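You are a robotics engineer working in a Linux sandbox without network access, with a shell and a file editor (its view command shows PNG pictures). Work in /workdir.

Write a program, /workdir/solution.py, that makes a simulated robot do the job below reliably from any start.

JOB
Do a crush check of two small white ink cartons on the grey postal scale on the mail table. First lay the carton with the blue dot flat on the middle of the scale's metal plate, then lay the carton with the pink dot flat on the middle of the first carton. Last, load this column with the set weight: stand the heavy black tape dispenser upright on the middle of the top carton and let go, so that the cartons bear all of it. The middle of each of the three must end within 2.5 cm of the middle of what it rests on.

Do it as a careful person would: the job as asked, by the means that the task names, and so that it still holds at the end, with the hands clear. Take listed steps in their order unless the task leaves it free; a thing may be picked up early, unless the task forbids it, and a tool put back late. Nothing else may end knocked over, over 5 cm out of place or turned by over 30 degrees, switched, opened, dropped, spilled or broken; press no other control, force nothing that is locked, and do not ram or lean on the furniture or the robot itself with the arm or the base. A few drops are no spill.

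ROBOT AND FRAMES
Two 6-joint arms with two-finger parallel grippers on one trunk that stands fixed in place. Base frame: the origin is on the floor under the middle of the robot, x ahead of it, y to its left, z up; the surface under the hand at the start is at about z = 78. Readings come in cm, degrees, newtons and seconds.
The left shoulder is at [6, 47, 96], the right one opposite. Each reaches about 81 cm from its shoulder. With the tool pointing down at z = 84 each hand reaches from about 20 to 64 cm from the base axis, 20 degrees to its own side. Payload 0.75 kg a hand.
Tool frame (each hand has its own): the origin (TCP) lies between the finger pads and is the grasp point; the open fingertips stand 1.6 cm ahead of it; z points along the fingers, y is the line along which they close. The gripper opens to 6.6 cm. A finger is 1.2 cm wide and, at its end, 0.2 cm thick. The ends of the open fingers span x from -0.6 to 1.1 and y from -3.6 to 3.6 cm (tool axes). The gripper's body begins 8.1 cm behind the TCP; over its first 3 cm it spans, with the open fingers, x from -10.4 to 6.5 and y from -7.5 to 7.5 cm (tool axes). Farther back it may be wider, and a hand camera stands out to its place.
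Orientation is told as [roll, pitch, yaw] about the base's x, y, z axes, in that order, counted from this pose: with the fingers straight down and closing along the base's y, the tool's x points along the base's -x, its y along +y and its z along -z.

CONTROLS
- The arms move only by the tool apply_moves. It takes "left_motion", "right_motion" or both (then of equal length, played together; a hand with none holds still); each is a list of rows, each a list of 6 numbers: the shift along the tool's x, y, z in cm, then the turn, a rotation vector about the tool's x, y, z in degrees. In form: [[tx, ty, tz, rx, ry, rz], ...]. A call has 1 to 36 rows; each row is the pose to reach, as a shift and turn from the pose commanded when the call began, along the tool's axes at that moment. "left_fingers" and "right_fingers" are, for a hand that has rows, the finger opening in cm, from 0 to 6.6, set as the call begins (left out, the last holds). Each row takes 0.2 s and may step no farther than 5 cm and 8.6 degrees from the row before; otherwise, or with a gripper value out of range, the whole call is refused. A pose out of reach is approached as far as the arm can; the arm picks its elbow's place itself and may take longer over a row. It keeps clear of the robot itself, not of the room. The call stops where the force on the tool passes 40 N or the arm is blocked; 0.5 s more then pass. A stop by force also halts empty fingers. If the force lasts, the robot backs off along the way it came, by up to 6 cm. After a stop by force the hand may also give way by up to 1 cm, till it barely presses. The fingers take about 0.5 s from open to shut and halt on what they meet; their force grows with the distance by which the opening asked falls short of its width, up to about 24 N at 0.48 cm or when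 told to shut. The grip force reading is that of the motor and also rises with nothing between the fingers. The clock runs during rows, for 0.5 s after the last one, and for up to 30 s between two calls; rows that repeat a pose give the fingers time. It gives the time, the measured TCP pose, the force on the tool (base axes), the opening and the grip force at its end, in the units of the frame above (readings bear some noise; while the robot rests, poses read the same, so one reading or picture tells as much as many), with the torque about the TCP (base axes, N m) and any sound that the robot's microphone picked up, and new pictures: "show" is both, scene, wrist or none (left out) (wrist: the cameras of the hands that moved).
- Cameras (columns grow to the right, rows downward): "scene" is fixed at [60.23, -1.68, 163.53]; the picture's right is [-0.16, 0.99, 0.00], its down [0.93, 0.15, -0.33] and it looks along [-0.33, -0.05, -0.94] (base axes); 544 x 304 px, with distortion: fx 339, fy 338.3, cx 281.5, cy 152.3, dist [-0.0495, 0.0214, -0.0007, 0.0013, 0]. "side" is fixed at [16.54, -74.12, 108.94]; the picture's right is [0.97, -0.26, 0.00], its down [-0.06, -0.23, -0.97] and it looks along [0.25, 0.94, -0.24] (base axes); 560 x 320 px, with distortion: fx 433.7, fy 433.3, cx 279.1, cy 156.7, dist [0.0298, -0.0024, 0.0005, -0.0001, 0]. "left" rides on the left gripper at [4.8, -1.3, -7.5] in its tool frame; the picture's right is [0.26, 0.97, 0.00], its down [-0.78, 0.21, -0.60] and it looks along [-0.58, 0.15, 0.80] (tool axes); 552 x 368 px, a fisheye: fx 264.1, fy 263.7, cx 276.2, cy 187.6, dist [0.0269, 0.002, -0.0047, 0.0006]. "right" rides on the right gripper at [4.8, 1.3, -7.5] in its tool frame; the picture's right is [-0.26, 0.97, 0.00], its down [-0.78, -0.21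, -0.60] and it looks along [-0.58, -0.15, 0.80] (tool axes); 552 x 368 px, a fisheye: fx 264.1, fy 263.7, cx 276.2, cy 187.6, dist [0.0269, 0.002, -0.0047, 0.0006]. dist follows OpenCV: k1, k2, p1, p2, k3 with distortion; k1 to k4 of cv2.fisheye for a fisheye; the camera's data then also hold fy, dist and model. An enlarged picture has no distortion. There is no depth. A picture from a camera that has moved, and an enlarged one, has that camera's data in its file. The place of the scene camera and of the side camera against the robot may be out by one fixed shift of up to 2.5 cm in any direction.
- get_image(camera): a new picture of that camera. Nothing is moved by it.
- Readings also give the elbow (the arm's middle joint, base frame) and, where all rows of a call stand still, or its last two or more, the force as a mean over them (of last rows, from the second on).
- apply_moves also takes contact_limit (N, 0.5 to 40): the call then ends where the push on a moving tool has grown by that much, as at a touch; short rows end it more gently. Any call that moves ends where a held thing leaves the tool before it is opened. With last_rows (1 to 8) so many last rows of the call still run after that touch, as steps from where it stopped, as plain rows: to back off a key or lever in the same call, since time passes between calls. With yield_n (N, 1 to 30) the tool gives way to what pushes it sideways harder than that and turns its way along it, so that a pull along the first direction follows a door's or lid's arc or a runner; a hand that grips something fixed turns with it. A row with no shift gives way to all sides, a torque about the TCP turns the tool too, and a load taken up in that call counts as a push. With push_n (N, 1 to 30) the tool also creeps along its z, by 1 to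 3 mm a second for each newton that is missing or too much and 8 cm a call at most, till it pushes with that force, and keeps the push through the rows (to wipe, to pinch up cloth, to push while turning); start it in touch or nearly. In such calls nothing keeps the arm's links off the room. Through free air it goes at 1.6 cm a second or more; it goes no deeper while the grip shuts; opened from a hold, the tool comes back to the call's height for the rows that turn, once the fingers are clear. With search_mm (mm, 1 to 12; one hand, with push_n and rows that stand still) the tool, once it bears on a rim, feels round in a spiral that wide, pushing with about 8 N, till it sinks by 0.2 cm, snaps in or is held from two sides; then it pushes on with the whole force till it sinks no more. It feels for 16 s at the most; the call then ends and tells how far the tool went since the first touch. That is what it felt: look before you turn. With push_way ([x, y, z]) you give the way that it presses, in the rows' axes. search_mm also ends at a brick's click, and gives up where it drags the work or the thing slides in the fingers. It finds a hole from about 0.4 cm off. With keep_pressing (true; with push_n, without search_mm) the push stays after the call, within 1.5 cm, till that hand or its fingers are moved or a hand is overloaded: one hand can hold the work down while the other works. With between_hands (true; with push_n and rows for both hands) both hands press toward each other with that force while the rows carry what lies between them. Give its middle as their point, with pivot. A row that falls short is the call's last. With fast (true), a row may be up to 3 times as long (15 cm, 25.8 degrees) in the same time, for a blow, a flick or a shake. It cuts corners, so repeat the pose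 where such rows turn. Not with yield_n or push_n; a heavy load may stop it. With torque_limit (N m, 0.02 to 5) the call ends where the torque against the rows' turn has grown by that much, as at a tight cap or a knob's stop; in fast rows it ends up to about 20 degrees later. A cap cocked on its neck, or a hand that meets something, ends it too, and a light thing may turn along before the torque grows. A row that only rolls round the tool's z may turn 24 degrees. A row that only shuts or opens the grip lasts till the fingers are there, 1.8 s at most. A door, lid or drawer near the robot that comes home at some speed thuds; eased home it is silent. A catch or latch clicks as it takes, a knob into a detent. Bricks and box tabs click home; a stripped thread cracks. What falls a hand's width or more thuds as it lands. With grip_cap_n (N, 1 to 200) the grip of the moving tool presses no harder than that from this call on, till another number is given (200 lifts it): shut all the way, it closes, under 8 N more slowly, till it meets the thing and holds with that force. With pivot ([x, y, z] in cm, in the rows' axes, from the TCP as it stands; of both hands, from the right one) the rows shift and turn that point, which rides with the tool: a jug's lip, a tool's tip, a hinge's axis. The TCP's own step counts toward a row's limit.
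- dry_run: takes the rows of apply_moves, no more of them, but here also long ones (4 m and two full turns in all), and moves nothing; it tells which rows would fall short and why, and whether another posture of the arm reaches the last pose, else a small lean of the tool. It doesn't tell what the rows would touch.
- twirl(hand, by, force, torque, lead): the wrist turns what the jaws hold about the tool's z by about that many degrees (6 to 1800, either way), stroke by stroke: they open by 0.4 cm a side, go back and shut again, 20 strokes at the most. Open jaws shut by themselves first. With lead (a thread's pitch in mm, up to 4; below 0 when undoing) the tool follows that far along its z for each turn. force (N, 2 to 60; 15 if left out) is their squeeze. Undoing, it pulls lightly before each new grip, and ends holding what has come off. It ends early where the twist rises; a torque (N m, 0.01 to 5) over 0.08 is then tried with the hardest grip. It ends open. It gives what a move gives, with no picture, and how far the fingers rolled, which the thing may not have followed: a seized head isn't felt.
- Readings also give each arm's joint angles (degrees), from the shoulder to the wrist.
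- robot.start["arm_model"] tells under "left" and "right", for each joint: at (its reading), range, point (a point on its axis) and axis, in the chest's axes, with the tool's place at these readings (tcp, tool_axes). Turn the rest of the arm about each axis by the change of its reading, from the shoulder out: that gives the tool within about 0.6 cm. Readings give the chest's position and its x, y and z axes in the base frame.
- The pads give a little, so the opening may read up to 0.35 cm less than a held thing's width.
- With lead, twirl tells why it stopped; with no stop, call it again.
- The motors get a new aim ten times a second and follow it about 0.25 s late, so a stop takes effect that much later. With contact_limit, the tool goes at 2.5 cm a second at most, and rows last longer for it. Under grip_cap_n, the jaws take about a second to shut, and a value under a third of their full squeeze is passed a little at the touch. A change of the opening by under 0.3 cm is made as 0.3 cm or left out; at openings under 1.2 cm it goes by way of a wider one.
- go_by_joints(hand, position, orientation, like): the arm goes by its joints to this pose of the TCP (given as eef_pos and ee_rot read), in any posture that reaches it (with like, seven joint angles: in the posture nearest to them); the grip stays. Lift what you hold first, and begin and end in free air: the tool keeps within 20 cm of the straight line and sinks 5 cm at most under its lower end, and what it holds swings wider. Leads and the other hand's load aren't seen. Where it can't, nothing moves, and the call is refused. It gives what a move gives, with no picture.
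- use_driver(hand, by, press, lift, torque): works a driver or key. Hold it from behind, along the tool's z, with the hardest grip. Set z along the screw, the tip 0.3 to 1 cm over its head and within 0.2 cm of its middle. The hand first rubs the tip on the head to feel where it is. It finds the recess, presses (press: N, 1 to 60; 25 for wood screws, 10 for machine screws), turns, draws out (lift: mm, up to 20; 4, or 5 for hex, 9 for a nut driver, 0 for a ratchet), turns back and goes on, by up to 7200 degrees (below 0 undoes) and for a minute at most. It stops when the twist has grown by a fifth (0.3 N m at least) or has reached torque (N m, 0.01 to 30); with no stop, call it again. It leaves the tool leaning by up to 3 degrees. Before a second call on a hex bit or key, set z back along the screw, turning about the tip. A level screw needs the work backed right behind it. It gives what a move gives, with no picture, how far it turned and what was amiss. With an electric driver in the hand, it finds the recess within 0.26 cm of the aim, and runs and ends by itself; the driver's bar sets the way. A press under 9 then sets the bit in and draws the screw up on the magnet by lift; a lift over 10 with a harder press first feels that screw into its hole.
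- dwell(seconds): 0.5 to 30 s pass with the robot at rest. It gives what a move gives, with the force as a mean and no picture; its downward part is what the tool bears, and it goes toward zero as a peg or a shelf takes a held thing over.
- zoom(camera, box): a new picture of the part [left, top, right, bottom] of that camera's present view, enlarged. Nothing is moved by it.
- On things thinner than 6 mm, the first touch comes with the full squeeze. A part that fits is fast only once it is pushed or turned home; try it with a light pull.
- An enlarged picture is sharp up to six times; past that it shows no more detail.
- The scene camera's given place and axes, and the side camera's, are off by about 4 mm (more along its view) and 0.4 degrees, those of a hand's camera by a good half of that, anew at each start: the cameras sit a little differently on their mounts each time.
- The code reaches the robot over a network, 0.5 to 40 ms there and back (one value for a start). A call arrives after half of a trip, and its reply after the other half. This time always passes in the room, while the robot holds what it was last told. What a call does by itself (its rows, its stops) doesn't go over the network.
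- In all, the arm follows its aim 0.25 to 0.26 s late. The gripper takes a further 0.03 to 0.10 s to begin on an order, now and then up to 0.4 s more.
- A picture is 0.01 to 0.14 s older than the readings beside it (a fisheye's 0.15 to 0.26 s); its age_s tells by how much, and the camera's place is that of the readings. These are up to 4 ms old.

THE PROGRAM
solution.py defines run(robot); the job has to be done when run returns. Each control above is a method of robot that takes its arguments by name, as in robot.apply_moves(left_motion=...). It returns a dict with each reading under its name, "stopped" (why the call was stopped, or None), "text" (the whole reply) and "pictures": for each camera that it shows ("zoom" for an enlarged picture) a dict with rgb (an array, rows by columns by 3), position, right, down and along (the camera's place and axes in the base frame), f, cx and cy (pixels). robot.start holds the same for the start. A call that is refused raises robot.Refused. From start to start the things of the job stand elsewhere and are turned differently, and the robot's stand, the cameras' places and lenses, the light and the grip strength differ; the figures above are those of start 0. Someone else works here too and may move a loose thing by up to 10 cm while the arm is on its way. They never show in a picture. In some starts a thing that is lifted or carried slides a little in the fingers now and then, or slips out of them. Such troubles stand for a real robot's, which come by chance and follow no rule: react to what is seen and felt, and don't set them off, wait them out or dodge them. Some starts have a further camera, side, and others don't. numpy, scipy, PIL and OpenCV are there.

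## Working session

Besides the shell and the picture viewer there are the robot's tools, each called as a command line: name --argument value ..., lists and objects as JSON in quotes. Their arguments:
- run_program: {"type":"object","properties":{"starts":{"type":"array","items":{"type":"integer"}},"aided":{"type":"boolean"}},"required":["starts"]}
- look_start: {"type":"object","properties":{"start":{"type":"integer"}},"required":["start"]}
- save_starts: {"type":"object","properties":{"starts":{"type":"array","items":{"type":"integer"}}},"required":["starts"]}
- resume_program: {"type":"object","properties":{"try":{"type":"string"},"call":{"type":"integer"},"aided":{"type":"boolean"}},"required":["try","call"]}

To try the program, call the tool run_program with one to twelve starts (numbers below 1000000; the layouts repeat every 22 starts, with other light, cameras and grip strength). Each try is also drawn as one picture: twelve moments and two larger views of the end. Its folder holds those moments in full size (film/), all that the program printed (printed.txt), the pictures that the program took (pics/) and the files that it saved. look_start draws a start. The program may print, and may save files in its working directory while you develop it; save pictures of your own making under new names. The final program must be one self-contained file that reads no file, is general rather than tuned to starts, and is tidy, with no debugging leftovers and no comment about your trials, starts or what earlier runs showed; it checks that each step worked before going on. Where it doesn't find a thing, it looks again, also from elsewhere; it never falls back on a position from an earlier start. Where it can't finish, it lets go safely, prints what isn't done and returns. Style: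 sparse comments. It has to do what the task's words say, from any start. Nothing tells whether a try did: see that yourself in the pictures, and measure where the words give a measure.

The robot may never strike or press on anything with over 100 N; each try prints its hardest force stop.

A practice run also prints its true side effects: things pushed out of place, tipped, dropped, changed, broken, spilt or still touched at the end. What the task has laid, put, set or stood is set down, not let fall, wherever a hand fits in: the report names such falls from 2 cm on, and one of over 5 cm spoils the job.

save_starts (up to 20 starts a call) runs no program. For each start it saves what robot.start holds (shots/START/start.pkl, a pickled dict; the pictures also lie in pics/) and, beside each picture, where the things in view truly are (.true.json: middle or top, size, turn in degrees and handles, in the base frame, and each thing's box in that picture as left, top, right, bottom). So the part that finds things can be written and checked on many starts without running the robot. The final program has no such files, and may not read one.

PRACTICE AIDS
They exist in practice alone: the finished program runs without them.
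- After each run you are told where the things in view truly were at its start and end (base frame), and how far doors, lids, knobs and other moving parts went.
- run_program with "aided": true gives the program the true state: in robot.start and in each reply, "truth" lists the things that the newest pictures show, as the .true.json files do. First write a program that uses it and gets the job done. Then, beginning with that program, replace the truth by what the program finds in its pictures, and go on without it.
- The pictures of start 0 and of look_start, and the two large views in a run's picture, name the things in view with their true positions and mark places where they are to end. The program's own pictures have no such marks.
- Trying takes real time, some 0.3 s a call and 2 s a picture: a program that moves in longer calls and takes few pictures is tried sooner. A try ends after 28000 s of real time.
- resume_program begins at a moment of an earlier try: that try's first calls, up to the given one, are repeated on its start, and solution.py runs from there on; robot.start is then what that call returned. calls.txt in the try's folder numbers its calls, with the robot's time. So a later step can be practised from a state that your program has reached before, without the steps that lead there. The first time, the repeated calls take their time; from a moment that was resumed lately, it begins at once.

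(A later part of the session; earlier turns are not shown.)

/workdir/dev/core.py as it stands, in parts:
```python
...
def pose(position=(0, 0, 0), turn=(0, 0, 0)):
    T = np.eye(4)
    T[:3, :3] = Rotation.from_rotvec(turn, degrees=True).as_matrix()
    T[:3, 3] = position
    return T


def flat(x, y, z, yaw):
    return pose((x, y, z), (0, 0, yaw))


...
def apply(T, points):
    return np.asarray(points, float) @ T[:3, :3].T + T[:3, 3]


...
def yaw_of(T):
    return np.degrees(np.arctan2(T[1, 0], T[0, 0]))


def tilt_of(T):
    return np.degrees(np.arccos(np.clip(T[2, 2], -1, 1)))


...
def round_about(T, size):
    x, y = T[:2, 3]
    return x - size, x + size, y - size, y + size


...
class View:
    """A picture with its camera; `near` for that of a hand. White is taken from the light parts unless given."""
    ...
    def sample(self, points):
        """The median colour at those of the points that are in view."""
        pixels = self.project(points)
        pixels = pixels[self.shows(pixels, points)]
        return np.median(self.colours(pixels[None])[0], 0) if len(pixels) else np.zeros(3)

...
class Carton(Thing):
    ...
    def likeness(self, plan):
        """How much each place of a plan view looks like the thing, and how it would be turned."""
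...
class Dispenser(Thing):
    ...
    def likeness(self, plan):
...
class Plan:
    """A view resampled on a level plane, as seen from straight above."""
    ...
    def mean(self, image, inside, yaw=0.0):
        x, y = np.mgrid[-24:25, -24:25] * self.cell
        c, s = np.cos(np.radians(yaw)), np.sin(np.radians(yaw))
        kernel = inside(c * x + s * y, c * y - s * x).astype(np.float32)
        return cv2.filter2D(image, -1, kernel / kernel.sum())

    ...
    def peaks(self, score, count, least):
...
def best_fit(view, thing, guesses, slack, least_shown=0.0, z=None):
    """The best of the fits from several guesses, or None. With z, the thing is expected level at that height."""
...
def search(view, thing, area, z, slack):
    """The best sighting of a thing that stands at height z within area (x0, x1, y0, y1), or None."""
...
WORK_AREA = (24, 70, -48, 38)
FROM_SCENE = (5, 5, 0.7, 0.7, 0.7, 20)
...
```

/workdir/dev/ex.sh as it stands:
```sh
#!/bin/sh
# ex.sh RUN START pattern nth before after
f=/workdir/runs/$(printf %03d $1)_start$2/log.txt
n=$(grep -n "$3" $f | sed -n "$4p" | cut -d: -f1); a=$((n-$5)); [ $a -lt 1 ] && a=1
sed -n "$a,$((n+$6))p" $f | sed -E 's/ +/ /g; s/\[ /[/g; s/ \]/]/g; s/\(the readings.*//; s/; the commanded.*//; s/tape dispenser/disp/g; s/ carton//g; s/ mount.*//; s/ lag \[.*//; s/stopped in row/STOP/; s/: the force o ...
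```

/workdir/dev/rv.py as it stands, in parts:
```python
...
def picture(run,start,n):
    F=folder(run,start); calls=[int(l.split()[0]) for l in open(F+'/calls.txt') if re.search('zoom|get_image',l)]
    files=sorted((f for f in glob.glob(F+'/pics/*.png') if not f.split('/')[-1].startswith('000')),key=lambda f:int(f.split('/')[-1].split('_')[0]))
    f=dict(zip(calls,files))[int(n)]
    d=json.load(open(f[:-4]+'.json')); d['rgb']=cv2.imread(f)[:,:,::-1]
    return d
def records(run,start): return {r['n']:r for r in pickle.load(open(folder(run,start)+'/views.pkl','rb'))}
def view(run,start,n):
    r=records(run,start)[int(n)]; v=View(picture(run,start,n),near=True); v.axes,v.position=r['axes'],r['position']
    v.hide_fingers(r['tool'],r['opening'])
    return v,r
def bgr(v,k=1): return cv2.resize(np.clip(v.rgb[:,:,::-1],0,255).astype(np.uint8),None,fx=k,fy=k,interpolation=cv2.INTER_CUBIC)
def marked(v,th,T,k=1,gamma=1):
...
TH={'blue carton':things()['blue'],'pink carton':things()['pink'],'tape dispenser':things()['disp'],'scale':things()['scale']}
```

View /tmp/a.png

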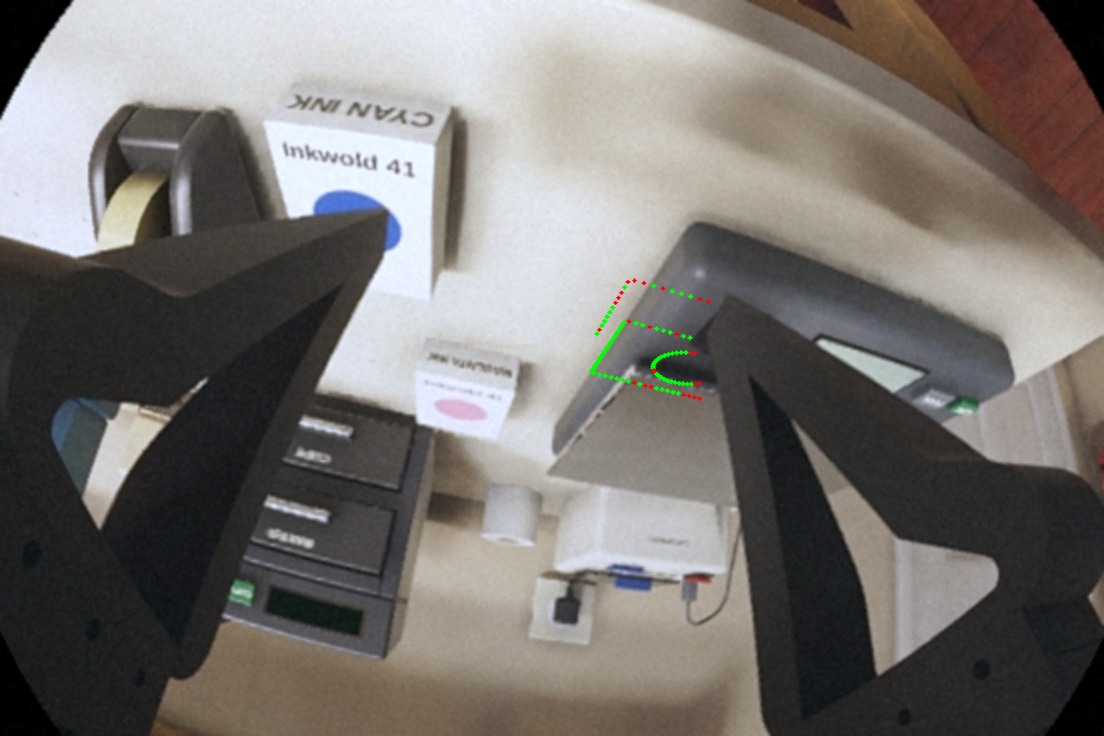

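```bash
cd /workdir/dev; grep -h "touch True" ../runs/02[2-5]_*/log.txt | awk '{print $3}' | sort -n | tr '\n' ' '; echo; cat > t_white.py <<'E'
import sys
from rv import *
out=[]
for run in sys.argv[1:]:
  for F in sorted(glob.glob(f'/workdir/runs/{int(run):03d}_start*')):
    start=int(F.split('start')[-1])
    try: R=records(run,start)
    except Exception: continue
    for n,r in R.items():
        if r['load']: continue
        v,_=view(run,start,n)
        for name,tn in (('blue carton','cyan ink box'),('pink carton','magenta ink box')):
            if r['poses'][name] is None: continue
            th=TH[name]; s=fit(v,th,r['poses'][name],r['poses'][name],(2,2,1,2,2,4))
            if s.quality>.75 and s.shown>.5:
                i,o=(v.sample(apply(s.pose,th.dot.circle.points*(k,k,1))) for k in (.65,1.35))
                out.append((name,start,n,o.mean()/v.white.mean(),np.log((i+20)/(o+20))@th.dot.colour,o.mean()))
for name in('blue carton','pink carton'):
    a=np.array([o[3:] for o in out if o[0]==name]); print(name,len(a)); print(np.percentile(a,[0,2,10,50,100],axis=0).round(2).T)
v,r=view(25,5,16); th=TH['blue carton']; s=search(v,th,round_about(flat(37.3,-2.8,78,0),14),78,FROM_HAND)
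i,o=(v.sample(apply(s.pose,th.dot.circle.points*(k,k,1))) for k in (.65,1.35)); print('false',o.mean()/v.white.mean(),np.log((i+20)/(o+20))@th.dot.colour)
E
python3 t_white.py 23 24 25
```

```text
-1.15 -0.56 -0.55 -0.53 -0.53 -0.53 -0.51 -0.51 -0.50 -0.50 -0.48 -0.46 -0.44 -0.43 -0.42 -0.40 -0.39 -0.35 -0.30 -0.30 -0.29 -0.28 -0.28 -0.24 -0.21 -0.21 -0.19 -0.18 -0.17 -0.16 -0.16 -0.15 -0.14 -0.14 -0.13 -0.11 -0.10 -0.09 -0.09 -0.09 -0.08 -0.08 -0.06 -0.06 -0.05 -0.05 -0.04 -0.04 -0.03 -0.02 -0.02 0.00 0.01 0.02 0.03 0.04 0.04 0.05 0.05 0.05 0.07 0.07 0.07 0.08 0.08 0.11 0.12 0.12 0.13 0.13 0.13 0.16 0.20 0.23 0.24 0.24 0.27 0.27 0.27 0.29 0.29 0.30 0.30 0.30 0.32 0.33 0.34 0.34 0.34 0.34 0.35 0.37 0.38 0.40 0.40 0.40 0.44 0.49 1.90 
blue carton 96
[[  0.46   0.49   0.69   1.08   1.42]
 [  0.52   0.54   0.62   0.75   0.92]
 [ 80.22  86.27 114.23 220.9  255.9 ]]
pink carton 176
[[  0.5    0.58   0.79   1.1    1.47]
 [  0.09   0.11   0.14   0.26   0.44]
 [ 70.28  81.83 121.05 227.39 256.65]]
false 0.38583842 0.05045241
```

```bash
cd /workdir/dev; cat util.py | head -50; cat > t_white2.py <<'E'
import sys,re
from rv import *
out=[]
for run in (23,24,25):
  for F in sorted(glob.glob(f'/workdir/runs/{int(run):03d}_start*')):
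    start=int(F.split('start')[-1])
    for n in (5,6,7):
        try: v=View(picture(run,start,n))
        except Exception: continue
        for name in ('blue carton','pink carton'):
            th=TH[name]; s=search(v,th,WORK_AREA,78,FROM_SCENE)
            if s and s.quality>.75:
                i,o=(v.sample(apply(s.pose,th.dot.circle.points*(k,k,1))) for k in (.65,1.35))
                out.append((name,start,n,o.mean()/v.white.mean(),np.log((i+20)/(o+20))@th.dot.colour,o.mean()))
for name in('blue carton','pink carton'):
    a=np.array([o[3:] for o in out if o[0]==name]); print(name,len(a)); print(np.percentile(a,[0,2,10,50,100],axis=0).round(2).T)
E
python3 t_white2.py
```

```text
import json,glob,pickle,numpy as np,cv2,sys
from core import *
from cam import tile
np.set_printoptions(precision=2,suppress=True,linewidth=200)
NAMES={'blue':'cyan ink box','pink':'magenta ink box','disp':'tape dispenser','scale':'postal scale pan'}
def things(): return {'blue':Carton('blue',(-1.,0,1.)),'pink':Carton('pink',(1.,-1.,0.)),'disp':Dispenser('disp'),'scale':Scale('scale')}
def tpose(t):
    n=t['name']
    if 'ink' in n: return flat(*t['centre'][:2],t['centre'][2]-1.2,t['yaw']-90)
    if 'disp' in n: return flat(*t['centre'][:2],t['centre'][2]-3.6,t['yaw']+180)
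    return flat(*t['top'][:2],78,t['yaw']+90)
def truth(s):
    T={}
    for f in glob.glob(f'/workdir/shots/{s%22}/pics/*.true.json')+glob.glob(f'/workdir/shots/{s%22+22}/pics/*.true.json'):
        for t in json.load(open(f))['things']: T[t['name']]=t
    return {k:tpose(T[n]) for k,n in NAMES.items()}
def draw(im,view,thing,T,k=1):
    tr=Trace(view,thing,T,3)
    for p,n in zip(tr.pixels,tr.names):
        cv2.circle(im,(int(((p[0]+.5)*k-.5)*16),int(((p[1]+.5)*k-.5)*16)),14,{'mark':(0,0,255),'rim':(0,200,0)}.get(n,(255,0,255)),-1,cv2.LINE_AA,4)
    return im
def img(pic,k=1): return cv2.resize(np.ascontiguousarray(pic['rgb'][:,:,::-1]),None,fx=k,fy=k,interpolation=cv2.INTER_CUBIC)
def err(T,G,sym=False):
    d=difference(T,G)
    if sym and abs(d[5])+abs(d[4])+abs(d[3])>90: d=difference(T@flat(0,0,0,180),G)
    return d
class Group(Thing):
    def __init__(s,parts,O): s.parts=[(t,inv(O)@T) for t,T in parts]
    def edges(s,eye):
        out=[]
        for t,T in s.parts:
            for g in t.edges(apply(inv(T),eye)):
                out.append(Edges(g.name,apply(T,g.points),g.tangents@T[:3,:3].T,g.outward@T[:3,:3].T,g.inner,g.weight))
        return out
def fingers(view,tool,opening=6.6):
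    for s in(-1,1):
        o=opening/2
        pts=[(x,s*(o+y),z) for x0,x1,y0,y1,z in [(-0.6,0.9,0,0.3,1.6),(-2.9,3.0,0.4,2.7,-4.0),(-2.5,2.5,0.5,2.7,-7)] for x in(x0,x1) for y in (y0,y1)]
        view.hide(apply(tool,pts))
def toolpose(st,h): return pose(st[h+'_eef_pos'],Rotation.from_euler('xyz',st[h+'_ee_rot'],degrees=True).as_rotvec(degrees=True))@TOOL_DOWN
blue carton 48
[[  1.01   1.02   1.06   1.12   1.36]
 [  0.06   0.08   0.24   0.44   0.89]
 [168.67 174.01 186.49 201.17 246.29]]
pink carton 50
[[  0.95   0.98   1.     1.08   1.28]
 [  0.21   0.22   0.28   0.37   0.41]
 [165.66 170.69 173.33 189.64 227.2 ]]
```

```bash
cd /workdir/dev; grep -n "SET_DOWN\|^plan relay" ../runs/025_start13/log.txt | cut -c1-170 | head; ./ex.sh 25 13 "SET_DOWN" 3 14 42
```

```text
58:SET_DOWN
87:plan relay tape dispenser right x0.4 z0.7 p35 h0 c7.7 from (46.9,-7.2,78.0 y1 t0.0) to (33.5,2.6,78.0 y0 t0.0)
100:plan relay tape dispenser right x0.4 z0.7 p35 h0 c7.6 from (46.3,-6.8,77.5 y1 t0.0) to (33.5,2.6,78.0 y0 t0.0)
123:SET_DOWN
178:SET_DOWN
RECOVER
 #67 113.6s r 5r [29.37 1.97 82.7] F[-0.8 -0.5 -2.9] o5.80 d52 STOP 4 (right hand) F
PRINT the right arm was stopped
RECOVER
 #68 115.1s r 5r [29.25 1.82 82.97] F[1. -0.3 -2.5] o5.80 d52 STOP 5 (right hand) F
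PRINT the right arm was stopped
RECOVER
 #69 116.6s r 5r [28.95 1.9 83.37] F[0.7 6.4 -2.4] o5.80 d52 STOP 5 (right hand) F
PRINT the right arm was stopped
FINISH
RECOVER
 #70 118.2s r 5r [28.61 1.93 84.37] F[0.2 6.3 -0.8] o5.80 d52 STOP 5 (right hand) F
PRINT the right arm was stopped
PUT_ASIDE
SET_DOWN
 #71 120.4s r 5r [33. 2.88 85.21] F[-7.7 -19.8 -2.2] o5.80 d53 
 #72 get_image 'right'}
 best disp: (33.8,2.9,80.8 y-2 t0.9) m1.00 r1.00 t1.0 s0.67 TRUE(34.0,2.7,80.8 y-3 t1)@72
 load True moved [-0.02 0. -0.02] [0. -0.22 0.]
 #73 122.2s r 6r [32.75 2.88 84.21] F[-1.1 -4.5 -0.5] o5.80 d52 
 #74 123.3s r 3r [32.73 2.79 83.62] F[-0.8 -5.3 -1.8] o5.80 d52 
 #75 124.5s r 3r [32.76 2.7 83.32] F[1.4 2. -0.3] o5.80 d52 
 #76 125.6s r 3r [32.66 2.67 82.7] F[-3.3 -9.6 -1.1] o5.80 d52 
 #77 126.7s r 3r [32.75 2.67 82.45] F[-2. -2.4 0.1] o5.80 d52 
 #78 127.8s r 3r [32.79 2.69 82.4] F[-5.6 -10.5 4.4] o5.80 d52 
 touch True -0.03 miss [-0.02 0.06 0.05]
 #79 128.5s r 1r [32.84 2.75 82.52] F[-4.1 -16.7 -7.5] o5.80 d52 
 fingers 6.6
 #80 130.0s r 5r [32.99 2.85 82.71] F[-0.9 -2.4 -4.8] o6.59 d52 
 #81 133.5s r 15r [33.11 3.01 90.29] F[1. -3.2 -9.4] o6.59 d53 
 #82 134.2s r 0r [32.97 2.78 90.28] F[-5.3 -18. -2.7] o6.59 d53 
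 #83 138.7s r 20r [25.24 -44.87 104.68] F[10.2 2.6 2.2] o6.59 d35 
PRINT not done: the pink is not in place, the disp is not in place
real 364s
```

```bash
cd /workdir/dev; ./ex.sh 25 13 "SET_DOWN" 2 22 22
```

```text
PRINT relay: disp, right hand
TAKE
LINE_UP
 #39 75.4s r 18r [46.17 -6.82 86.74] F[2. 2.7 5.7] o6.59 d49 
 #40 zoom 'right'
 best disp: (46.2,-6.9,77.9 y1 t2.2) m1.00 r0.88 t1.0 s0.88 TRUE(46.5,-6.7,78.0 y0 t0)@40
 error right [1.11 -0.72 -1.42] -> (46.3,-6.6,77.9 y1 t0.0)
 #41 77.6s r 8r [46.07 -6.68 84.3] F[-10.9 -16.3 2.5] o6.59 d50 
 #42 78.7s r 3r [46.18 -6.42 84.69] F[3.5 4. -1.2] o6.59 d50 
 #43 79.8s r 3r [45.98 -6.47 84.32] F[7.9 12.5 -1.] o6.59 d50 
 #44 81.3s r 5r [46.06 -6.69 82.6] F[-3.6 -7. 3.6] o6.59 d50 
 #45 82.6s r 4r [46.04 -6.66 81.31] F[-4.7 -5.3 6.] o6.59 d50 
 #46 84.1s r 5r [46.06 -6.67 79.96] F[-5.9 -6.4 4.8] o6.59 d50 
 fingers 0
 #47 85.8s r 5r [46.06 -6.64 79.96] F[-2.9 -4.5 5.6] o5.80 d50 
LIFT
 #48 87.1s r 4r [45.47 -7.21 79.95] F[14.1 16.9 -7.6] o5.80 d49 
 #49 88.6s r 5r [45.32 -7.27 80.83] F[1.7 1.6 -18.4] o5.80 d49 
 #50 90.0s r 4r [45.42 -7.25 81.88] F[13.4 19.6 -14.6] o5.80 d49 
 #51 get_image 'right'}
 best disp: (45.6,-7.1,80.0 y2 t0.1) m1.00 r0.99 t1.0 s0.60 TRUE(45.9,-7.3,79.9 y-0 t1)@51
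 load True moved [-0.06 0. -0.17] [0. -0.05 0.]
SET_DOWN
 #52 92.9s r 12r [33.74 2.41 82.43] F[-5.8 -23.6 0.7] o5.83 d52 
 #53 get_image 'right'}
 best disp: (34.5,2.4,78.0 y-3 t0.4) m0.97 r1.00 t1.0 s0.68 TRUE(34.8,2.2,78.0 y-4 t0)@53
 load True moved [1.06 -0. 2.45] [0. 0.75 0.]
 #54 94.9s r 6r [32.32 2.61 82.6] F[7.2 19. -19.4] o5.83 d52 
 #55 96.2s r 4r [32.47 2.4 82.43] F[-1.5 -9.7 -1.] o5.83 d52 STOP 4 (right hand) F
PRINT the right arm was stopped
RECOVER
 #56 97.6s r 5r [32.26 2.41 82.44] F[-1. -8.3 -1.9] o5.83 d52 STOP 5 (right hand) F
PRINT the right arm was stopped
RECOVER
 #57 99.0s r 5r [32.13 2.36 82.4] F[-2.2 -10.2 -1.7] o5.83 d52 STOP 5 (right hand) F
PRINT the right arm was stopped
RECOVER
 #58 100.3s r 5r [31.89 2.46 82.43] F[-1. -3.3 -2.] o5.83 d52 STOP 5 (right hand) F
PRINT the right arm was stopped
RECOVER
 #59 101.8s r 5r [31.54 2.52 82.43] F[-3. -10.9 -1.3] o5.83 d52 STOP 5 (right hand) F
PRINT the right arm was stopped
RECOVER
 #60 103.2s r 5r [31.3 2.45 82.46] F[-1.3 -1.9 -1.8] o5.83 d52 STOP 5 (right hand) F
PRINT the right arm was stopped
```

```bash
cd /workdir/dev; cp -r ../src src_ctx6; cat > /tmp/v2.py <<'E'
import sys,time; sys.path.insert(0,'/workdir/dev')
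from rv import *
R=records(25,5); ns=sorted(R)
th=TH['pink carton']
def search_leaning(view,thing,area,z):
    plan=Plan(view,z+thing.mark_height,area)
    score,_=thing.likeness(plan)
    def guesses():
        for i,j in plan.peaks(score,2,max(0.012,0.3*(score*plan.seen).max())):
            for a in np.arange(6)*np.pi/3:
                T=pose((plan.xs[i],plan.ys[j],z+thing.mark_height),(25*np.cos(a),25*np.sin(a),0))@pose((0,0,-thing.mark_height))
                dot=fit(view,thing.dot,T,T,(3,3,3,8,8,0.1))
                if dot.mark>.6 and dot.tint>.5:
                    for turn in range(0,180,20): yield dot.pose@flat(0,0,0,turn)
    return best_fit(view,thing,guesses(),(5,5,3,12,12,20),.45)
ims=[]
for n in ns[6:12]:
    v,r=view(25,5,n); t=r['truth']['magenta ink box']
    t0=time.time(); s=search_leaning(v,th,round_about(r['poses']['pink carton'],14),79)
    print(n,r['side'],t['centre'],t['yaw'],t.get('tilt'),s and (apply(s.pose,(0,0,1.2)),yaw_of(s.pose),tilt_of(s.pose),s.mark,s.rim,s.shown),time.time()-t0)
    ims.append(marked(v,th,s.pose) if s else bgr(v))
cv2.imwrite('/tmp/a.png',np.vstack([np.hstack(ims[:2]),np.hstack(ims[2:4])]))
E
python3 /tmp/v2.py
```

```text
27 right [55.7, -4.7, 80.4] 89.0 0 (array([55.81, -4.69, 80.34]), np.float64(-1.20329767919975), np.float64(0.4653455892235808), np.float64(1.0), np.float64(0.984375), 0.8493150684931506) 0.05110621452331543
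31 right [33.9, -7.2, 82.6] 61.0 13 None 0.04973435401916504
42 right [34.1, -5.6, 81.0] 67.0 27 (array([34.03, -5.63, 80.82]), np.float64(-19.168797643506377), np.float64(28.86617997858703), np.float64(0.9375), np.float64(0.8552631578947368), 0.9390243902439024) 0.482816219329834
49 left [34.1, -5.6, 81.0] 67.0 27 (array([34.79, -5.42, 80.87]), np.float64(-19.096845784904904), np.float64(28.825805115195692), np.float64(1.0), np.float64(0.8433934936580254), 1.0) 0.664949893951416
56 left [34.1, -5.6, 81.0] 67.0 27 (array([34.77, -5.46, 80.95]), np.float64(-19.101071837984), np.float64(28.99386409505876), np.float64(1.0), np.float64(0.8621685562493105), 1.0) 0.059500932693481445
63 left [34.1, -5.6, 81.0] 67.0 27 (array([34.79, -5.45, 80.96]), np.float64(-18.969092353887277), np.float64(28.977973751879386), np.float64(1.0), np.float64(0.8388129218116918), 1.0) 0.6464815139770508
```

View /tmp/a.png

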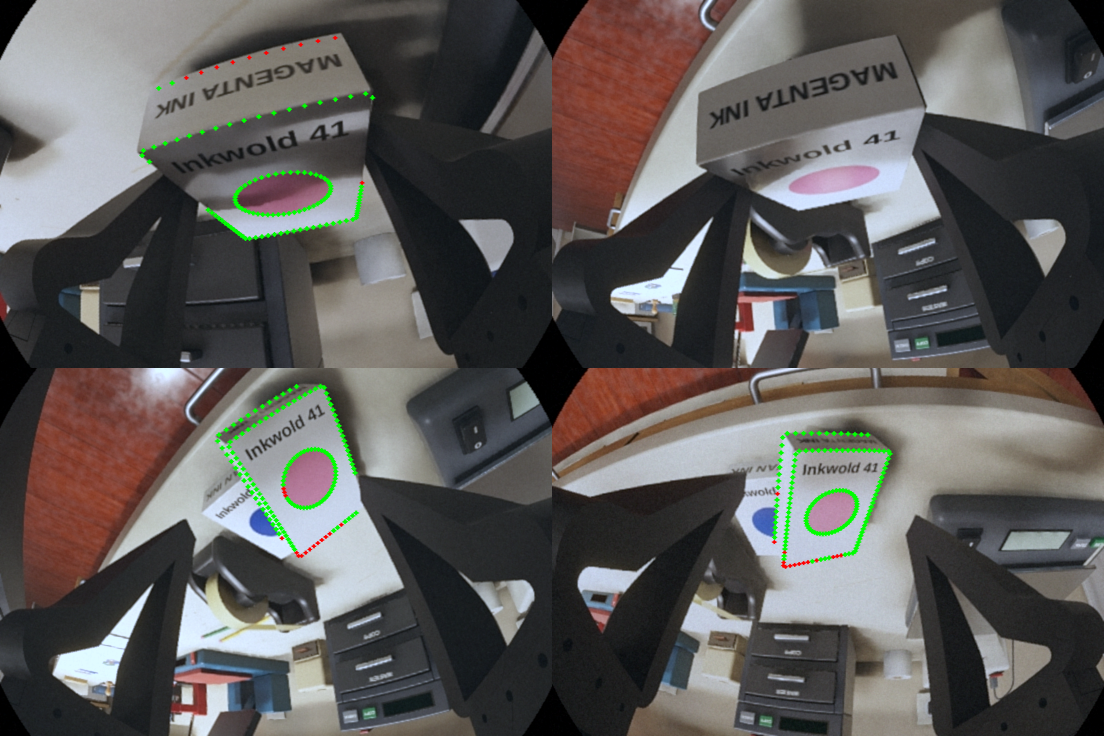

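```bash
cd /workdir/dev; ./ex.sh 25 9 "was stopped" 1 6 5; grep -m1 "stopped in\|blocked" ../runs/025_start9/log.txt | cut -c1-400; ./ex.sh 25 6 "held up" 1 10 2
```

```text
 #123 217.1s l 4r [33.22 -2.6 81.81] F[7.3 -18.4 -14.4] o5.77 d47 
 #124 get_image 'left'}
 best disp: (33.5,-2.8,79.8 y-30 t0.8) m0.90 r0.66 t1.0 s0.70 TRUE(33.2,-3.2,80.0 y-30 t0)@124
 load True moved [-0.1 -0. -0.15] [0. 1.06 0.]
SET_DOWN
 #125 220.0s l 11r [33.55 -2.85 90.22] F[0.4 3.5 -1.2] o0.00 d48 STOP 8 (left hand): the held thing left the tool
PRINT the left arm was stopped
RECOVER
 #126 222.7s l 11r [33.61 -2.88 96.26] F[-0.6 2.1 -9.3] o0.00 d50 
 #127 223.5s l 0r [33.46 -2.61 96.19] F[-6.6 17.7 -5.] o0.00 d50 
 fingers 6.6
 #128 225.8s l 5r [33.49 -2.64 96.35] F[-3.7 9.4 0.1] o6.61 d50 
  #125 220.0s l 11r [33.55 -2.85 90.22] F[ 0.4  3.5 -1.2] o0.00 d48 stopped in row 8 (left hand): the held thing left the tool; the commanded pose is now the measured one
LINE_UP
 #60 110.7s l 16r [33.63 -11.08 82.42] F[1.9 -5.3 5.2] o6.60 d57 
 #61 zoom 'left'
 best blue: (34.1,-11.1,77.7 y-30 t0.3) m0.96 r0.99 t1.0 s1.00 TRUE(34.1,-10.8,78.0 y-27 t0)@61
 error left [-1.85 3.76 -0.03] -> (34.1,-11.0,77.7 y-30 t0.0)
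 #62 112.0s l 3r [33.7 -10.65 81.5] F[7.1 -23.1 -2.2] o6.60 d57 
 #63 113.3s l 4r [33.61 -10.58 81.59] F[9.2 -26.3 -6.1] o6.60 d57 
 #64 114.6s l 4r [33.75 -11.09 82.54] F[-1.1 3.1 -7.4] o6.60 d57 
 #65 115.8s l 3r [33.8 -10.67 82.65] F[5.9 -16.6 -6.4] o6.60 d57 
 #66 117.9s l 8r [33.69 -11.08 81.81] F[0.5 -5.7 8.6] o6.60 d57 
PRINT the fingers are held up at the blue
RECOVER
 #67 120.6s l 11r [33.55 -11.04 87.35] F[-0.9 3.2 -9.] o6.60 d57 
```

```bash
cd /workdir/dev; ls ../runs/025_start9; ./ex.sh 25 9 "was stopped" 1 0 30 | grep -v "^ #" | cut -c1-130 | head; grep -l "left the tool" ../runs/*/log.txt; grep -c "has slid\|has slipped" ../runs/02*/log.txt | grep -v ":0"; grep -h "load True" ../runs/02[2-5]*/log.txt | tr -d '[]' | awk '{if ($6>0.6||$8>6||$8<-6) print}'
```

```text
calls.txt
film
film.png
log.txt
pics
printed.txt
solution.py
views.pkl
PRINT the left arm was stopped
RECOVER
 fingers 6.6
SURVEY
 search disp z78.0: (32.7,-3.9,78.1 y-30 t0.2) m0.86 r0.74 s1.00 TRUE(33.0,-3.5,78.0 y-32 t0)@132
 search disp z82.3: (40.6,16.7,82.3 y90 t0.0) m0.56 r0.43 s1.00 TRUE(33.0,-3.5,78.0 y-32 t0)@132
 search disp z84.8: None TRUE(33.0,-3.5,78.0 y-32 t0)@132
 search disp z87.2: None TRUE(33.0,-3.5,78.0 y-32 t0)@132
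 search disp z78.0: (32.8,-3.8,78.5 y-30 t0.2) m0.89 r0.73 s1.00 TRUE(33.0,-3.5,78.0 y-32 t0)@132
 search disp z82.3: (40.6,16.8,82.2 y92 t0.1) m0.59 r0.46 s1.00 TRUE(33.0,-3.5,78.0 y-32 t0)@132
../runs/011_start1/log.txt
../runs/011_start2/log.txt
../runs/019_start4/log.txt
../runs/023_start4/log.txt
../runs/025_start9/log.txt
../runs/023_start0/log.txt:1
../runs/023_start2/log.txt:2
../runs/023_start4/log.txt:1
../runs/024_start7/log.txt:1
    load True moved 1.27 0.27 0.82 -1.98 15.68  0.88
    load True moved -1.08 -0.23  0.68  0.11 -5.17  2.02
    load True moved  0.75 -0.01  0.95 -1.19  3.7  -0.04
    load True moved 2.36 0.01 2.58 0.24 2.12 3.53
    load True moved -1.18  0.06  0.38   1.91 -16.84  -0.47
    load True moved 0.35 0.02 0.78 -3.44 -0.46  0.91
    load True moved -1.19 -0.49  0.24 -0.54 -9.61  2.1 
    load True moved  0.53 -0.05  1.85 -0.62  0.99  0.63
    load True moved 0.61 0.21 0.15 -1.26  9.24 -0.83
    load True moved 0.85 0.   0.67  0.   22.97  0.  
    load True moved 0.06 0.   0.64  0.   -0.14  0.  
    load True moved 0.36 0.   0.96  0.   -0.74  0.  
    load True moved 0.46 0.   1.04 0.   2.53 0.  
    load True moved  1.06 -0.    2.45 0.   0.75 0.  
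    load True moved 0.39 0.   0.7   0.   12.33  0.  
```

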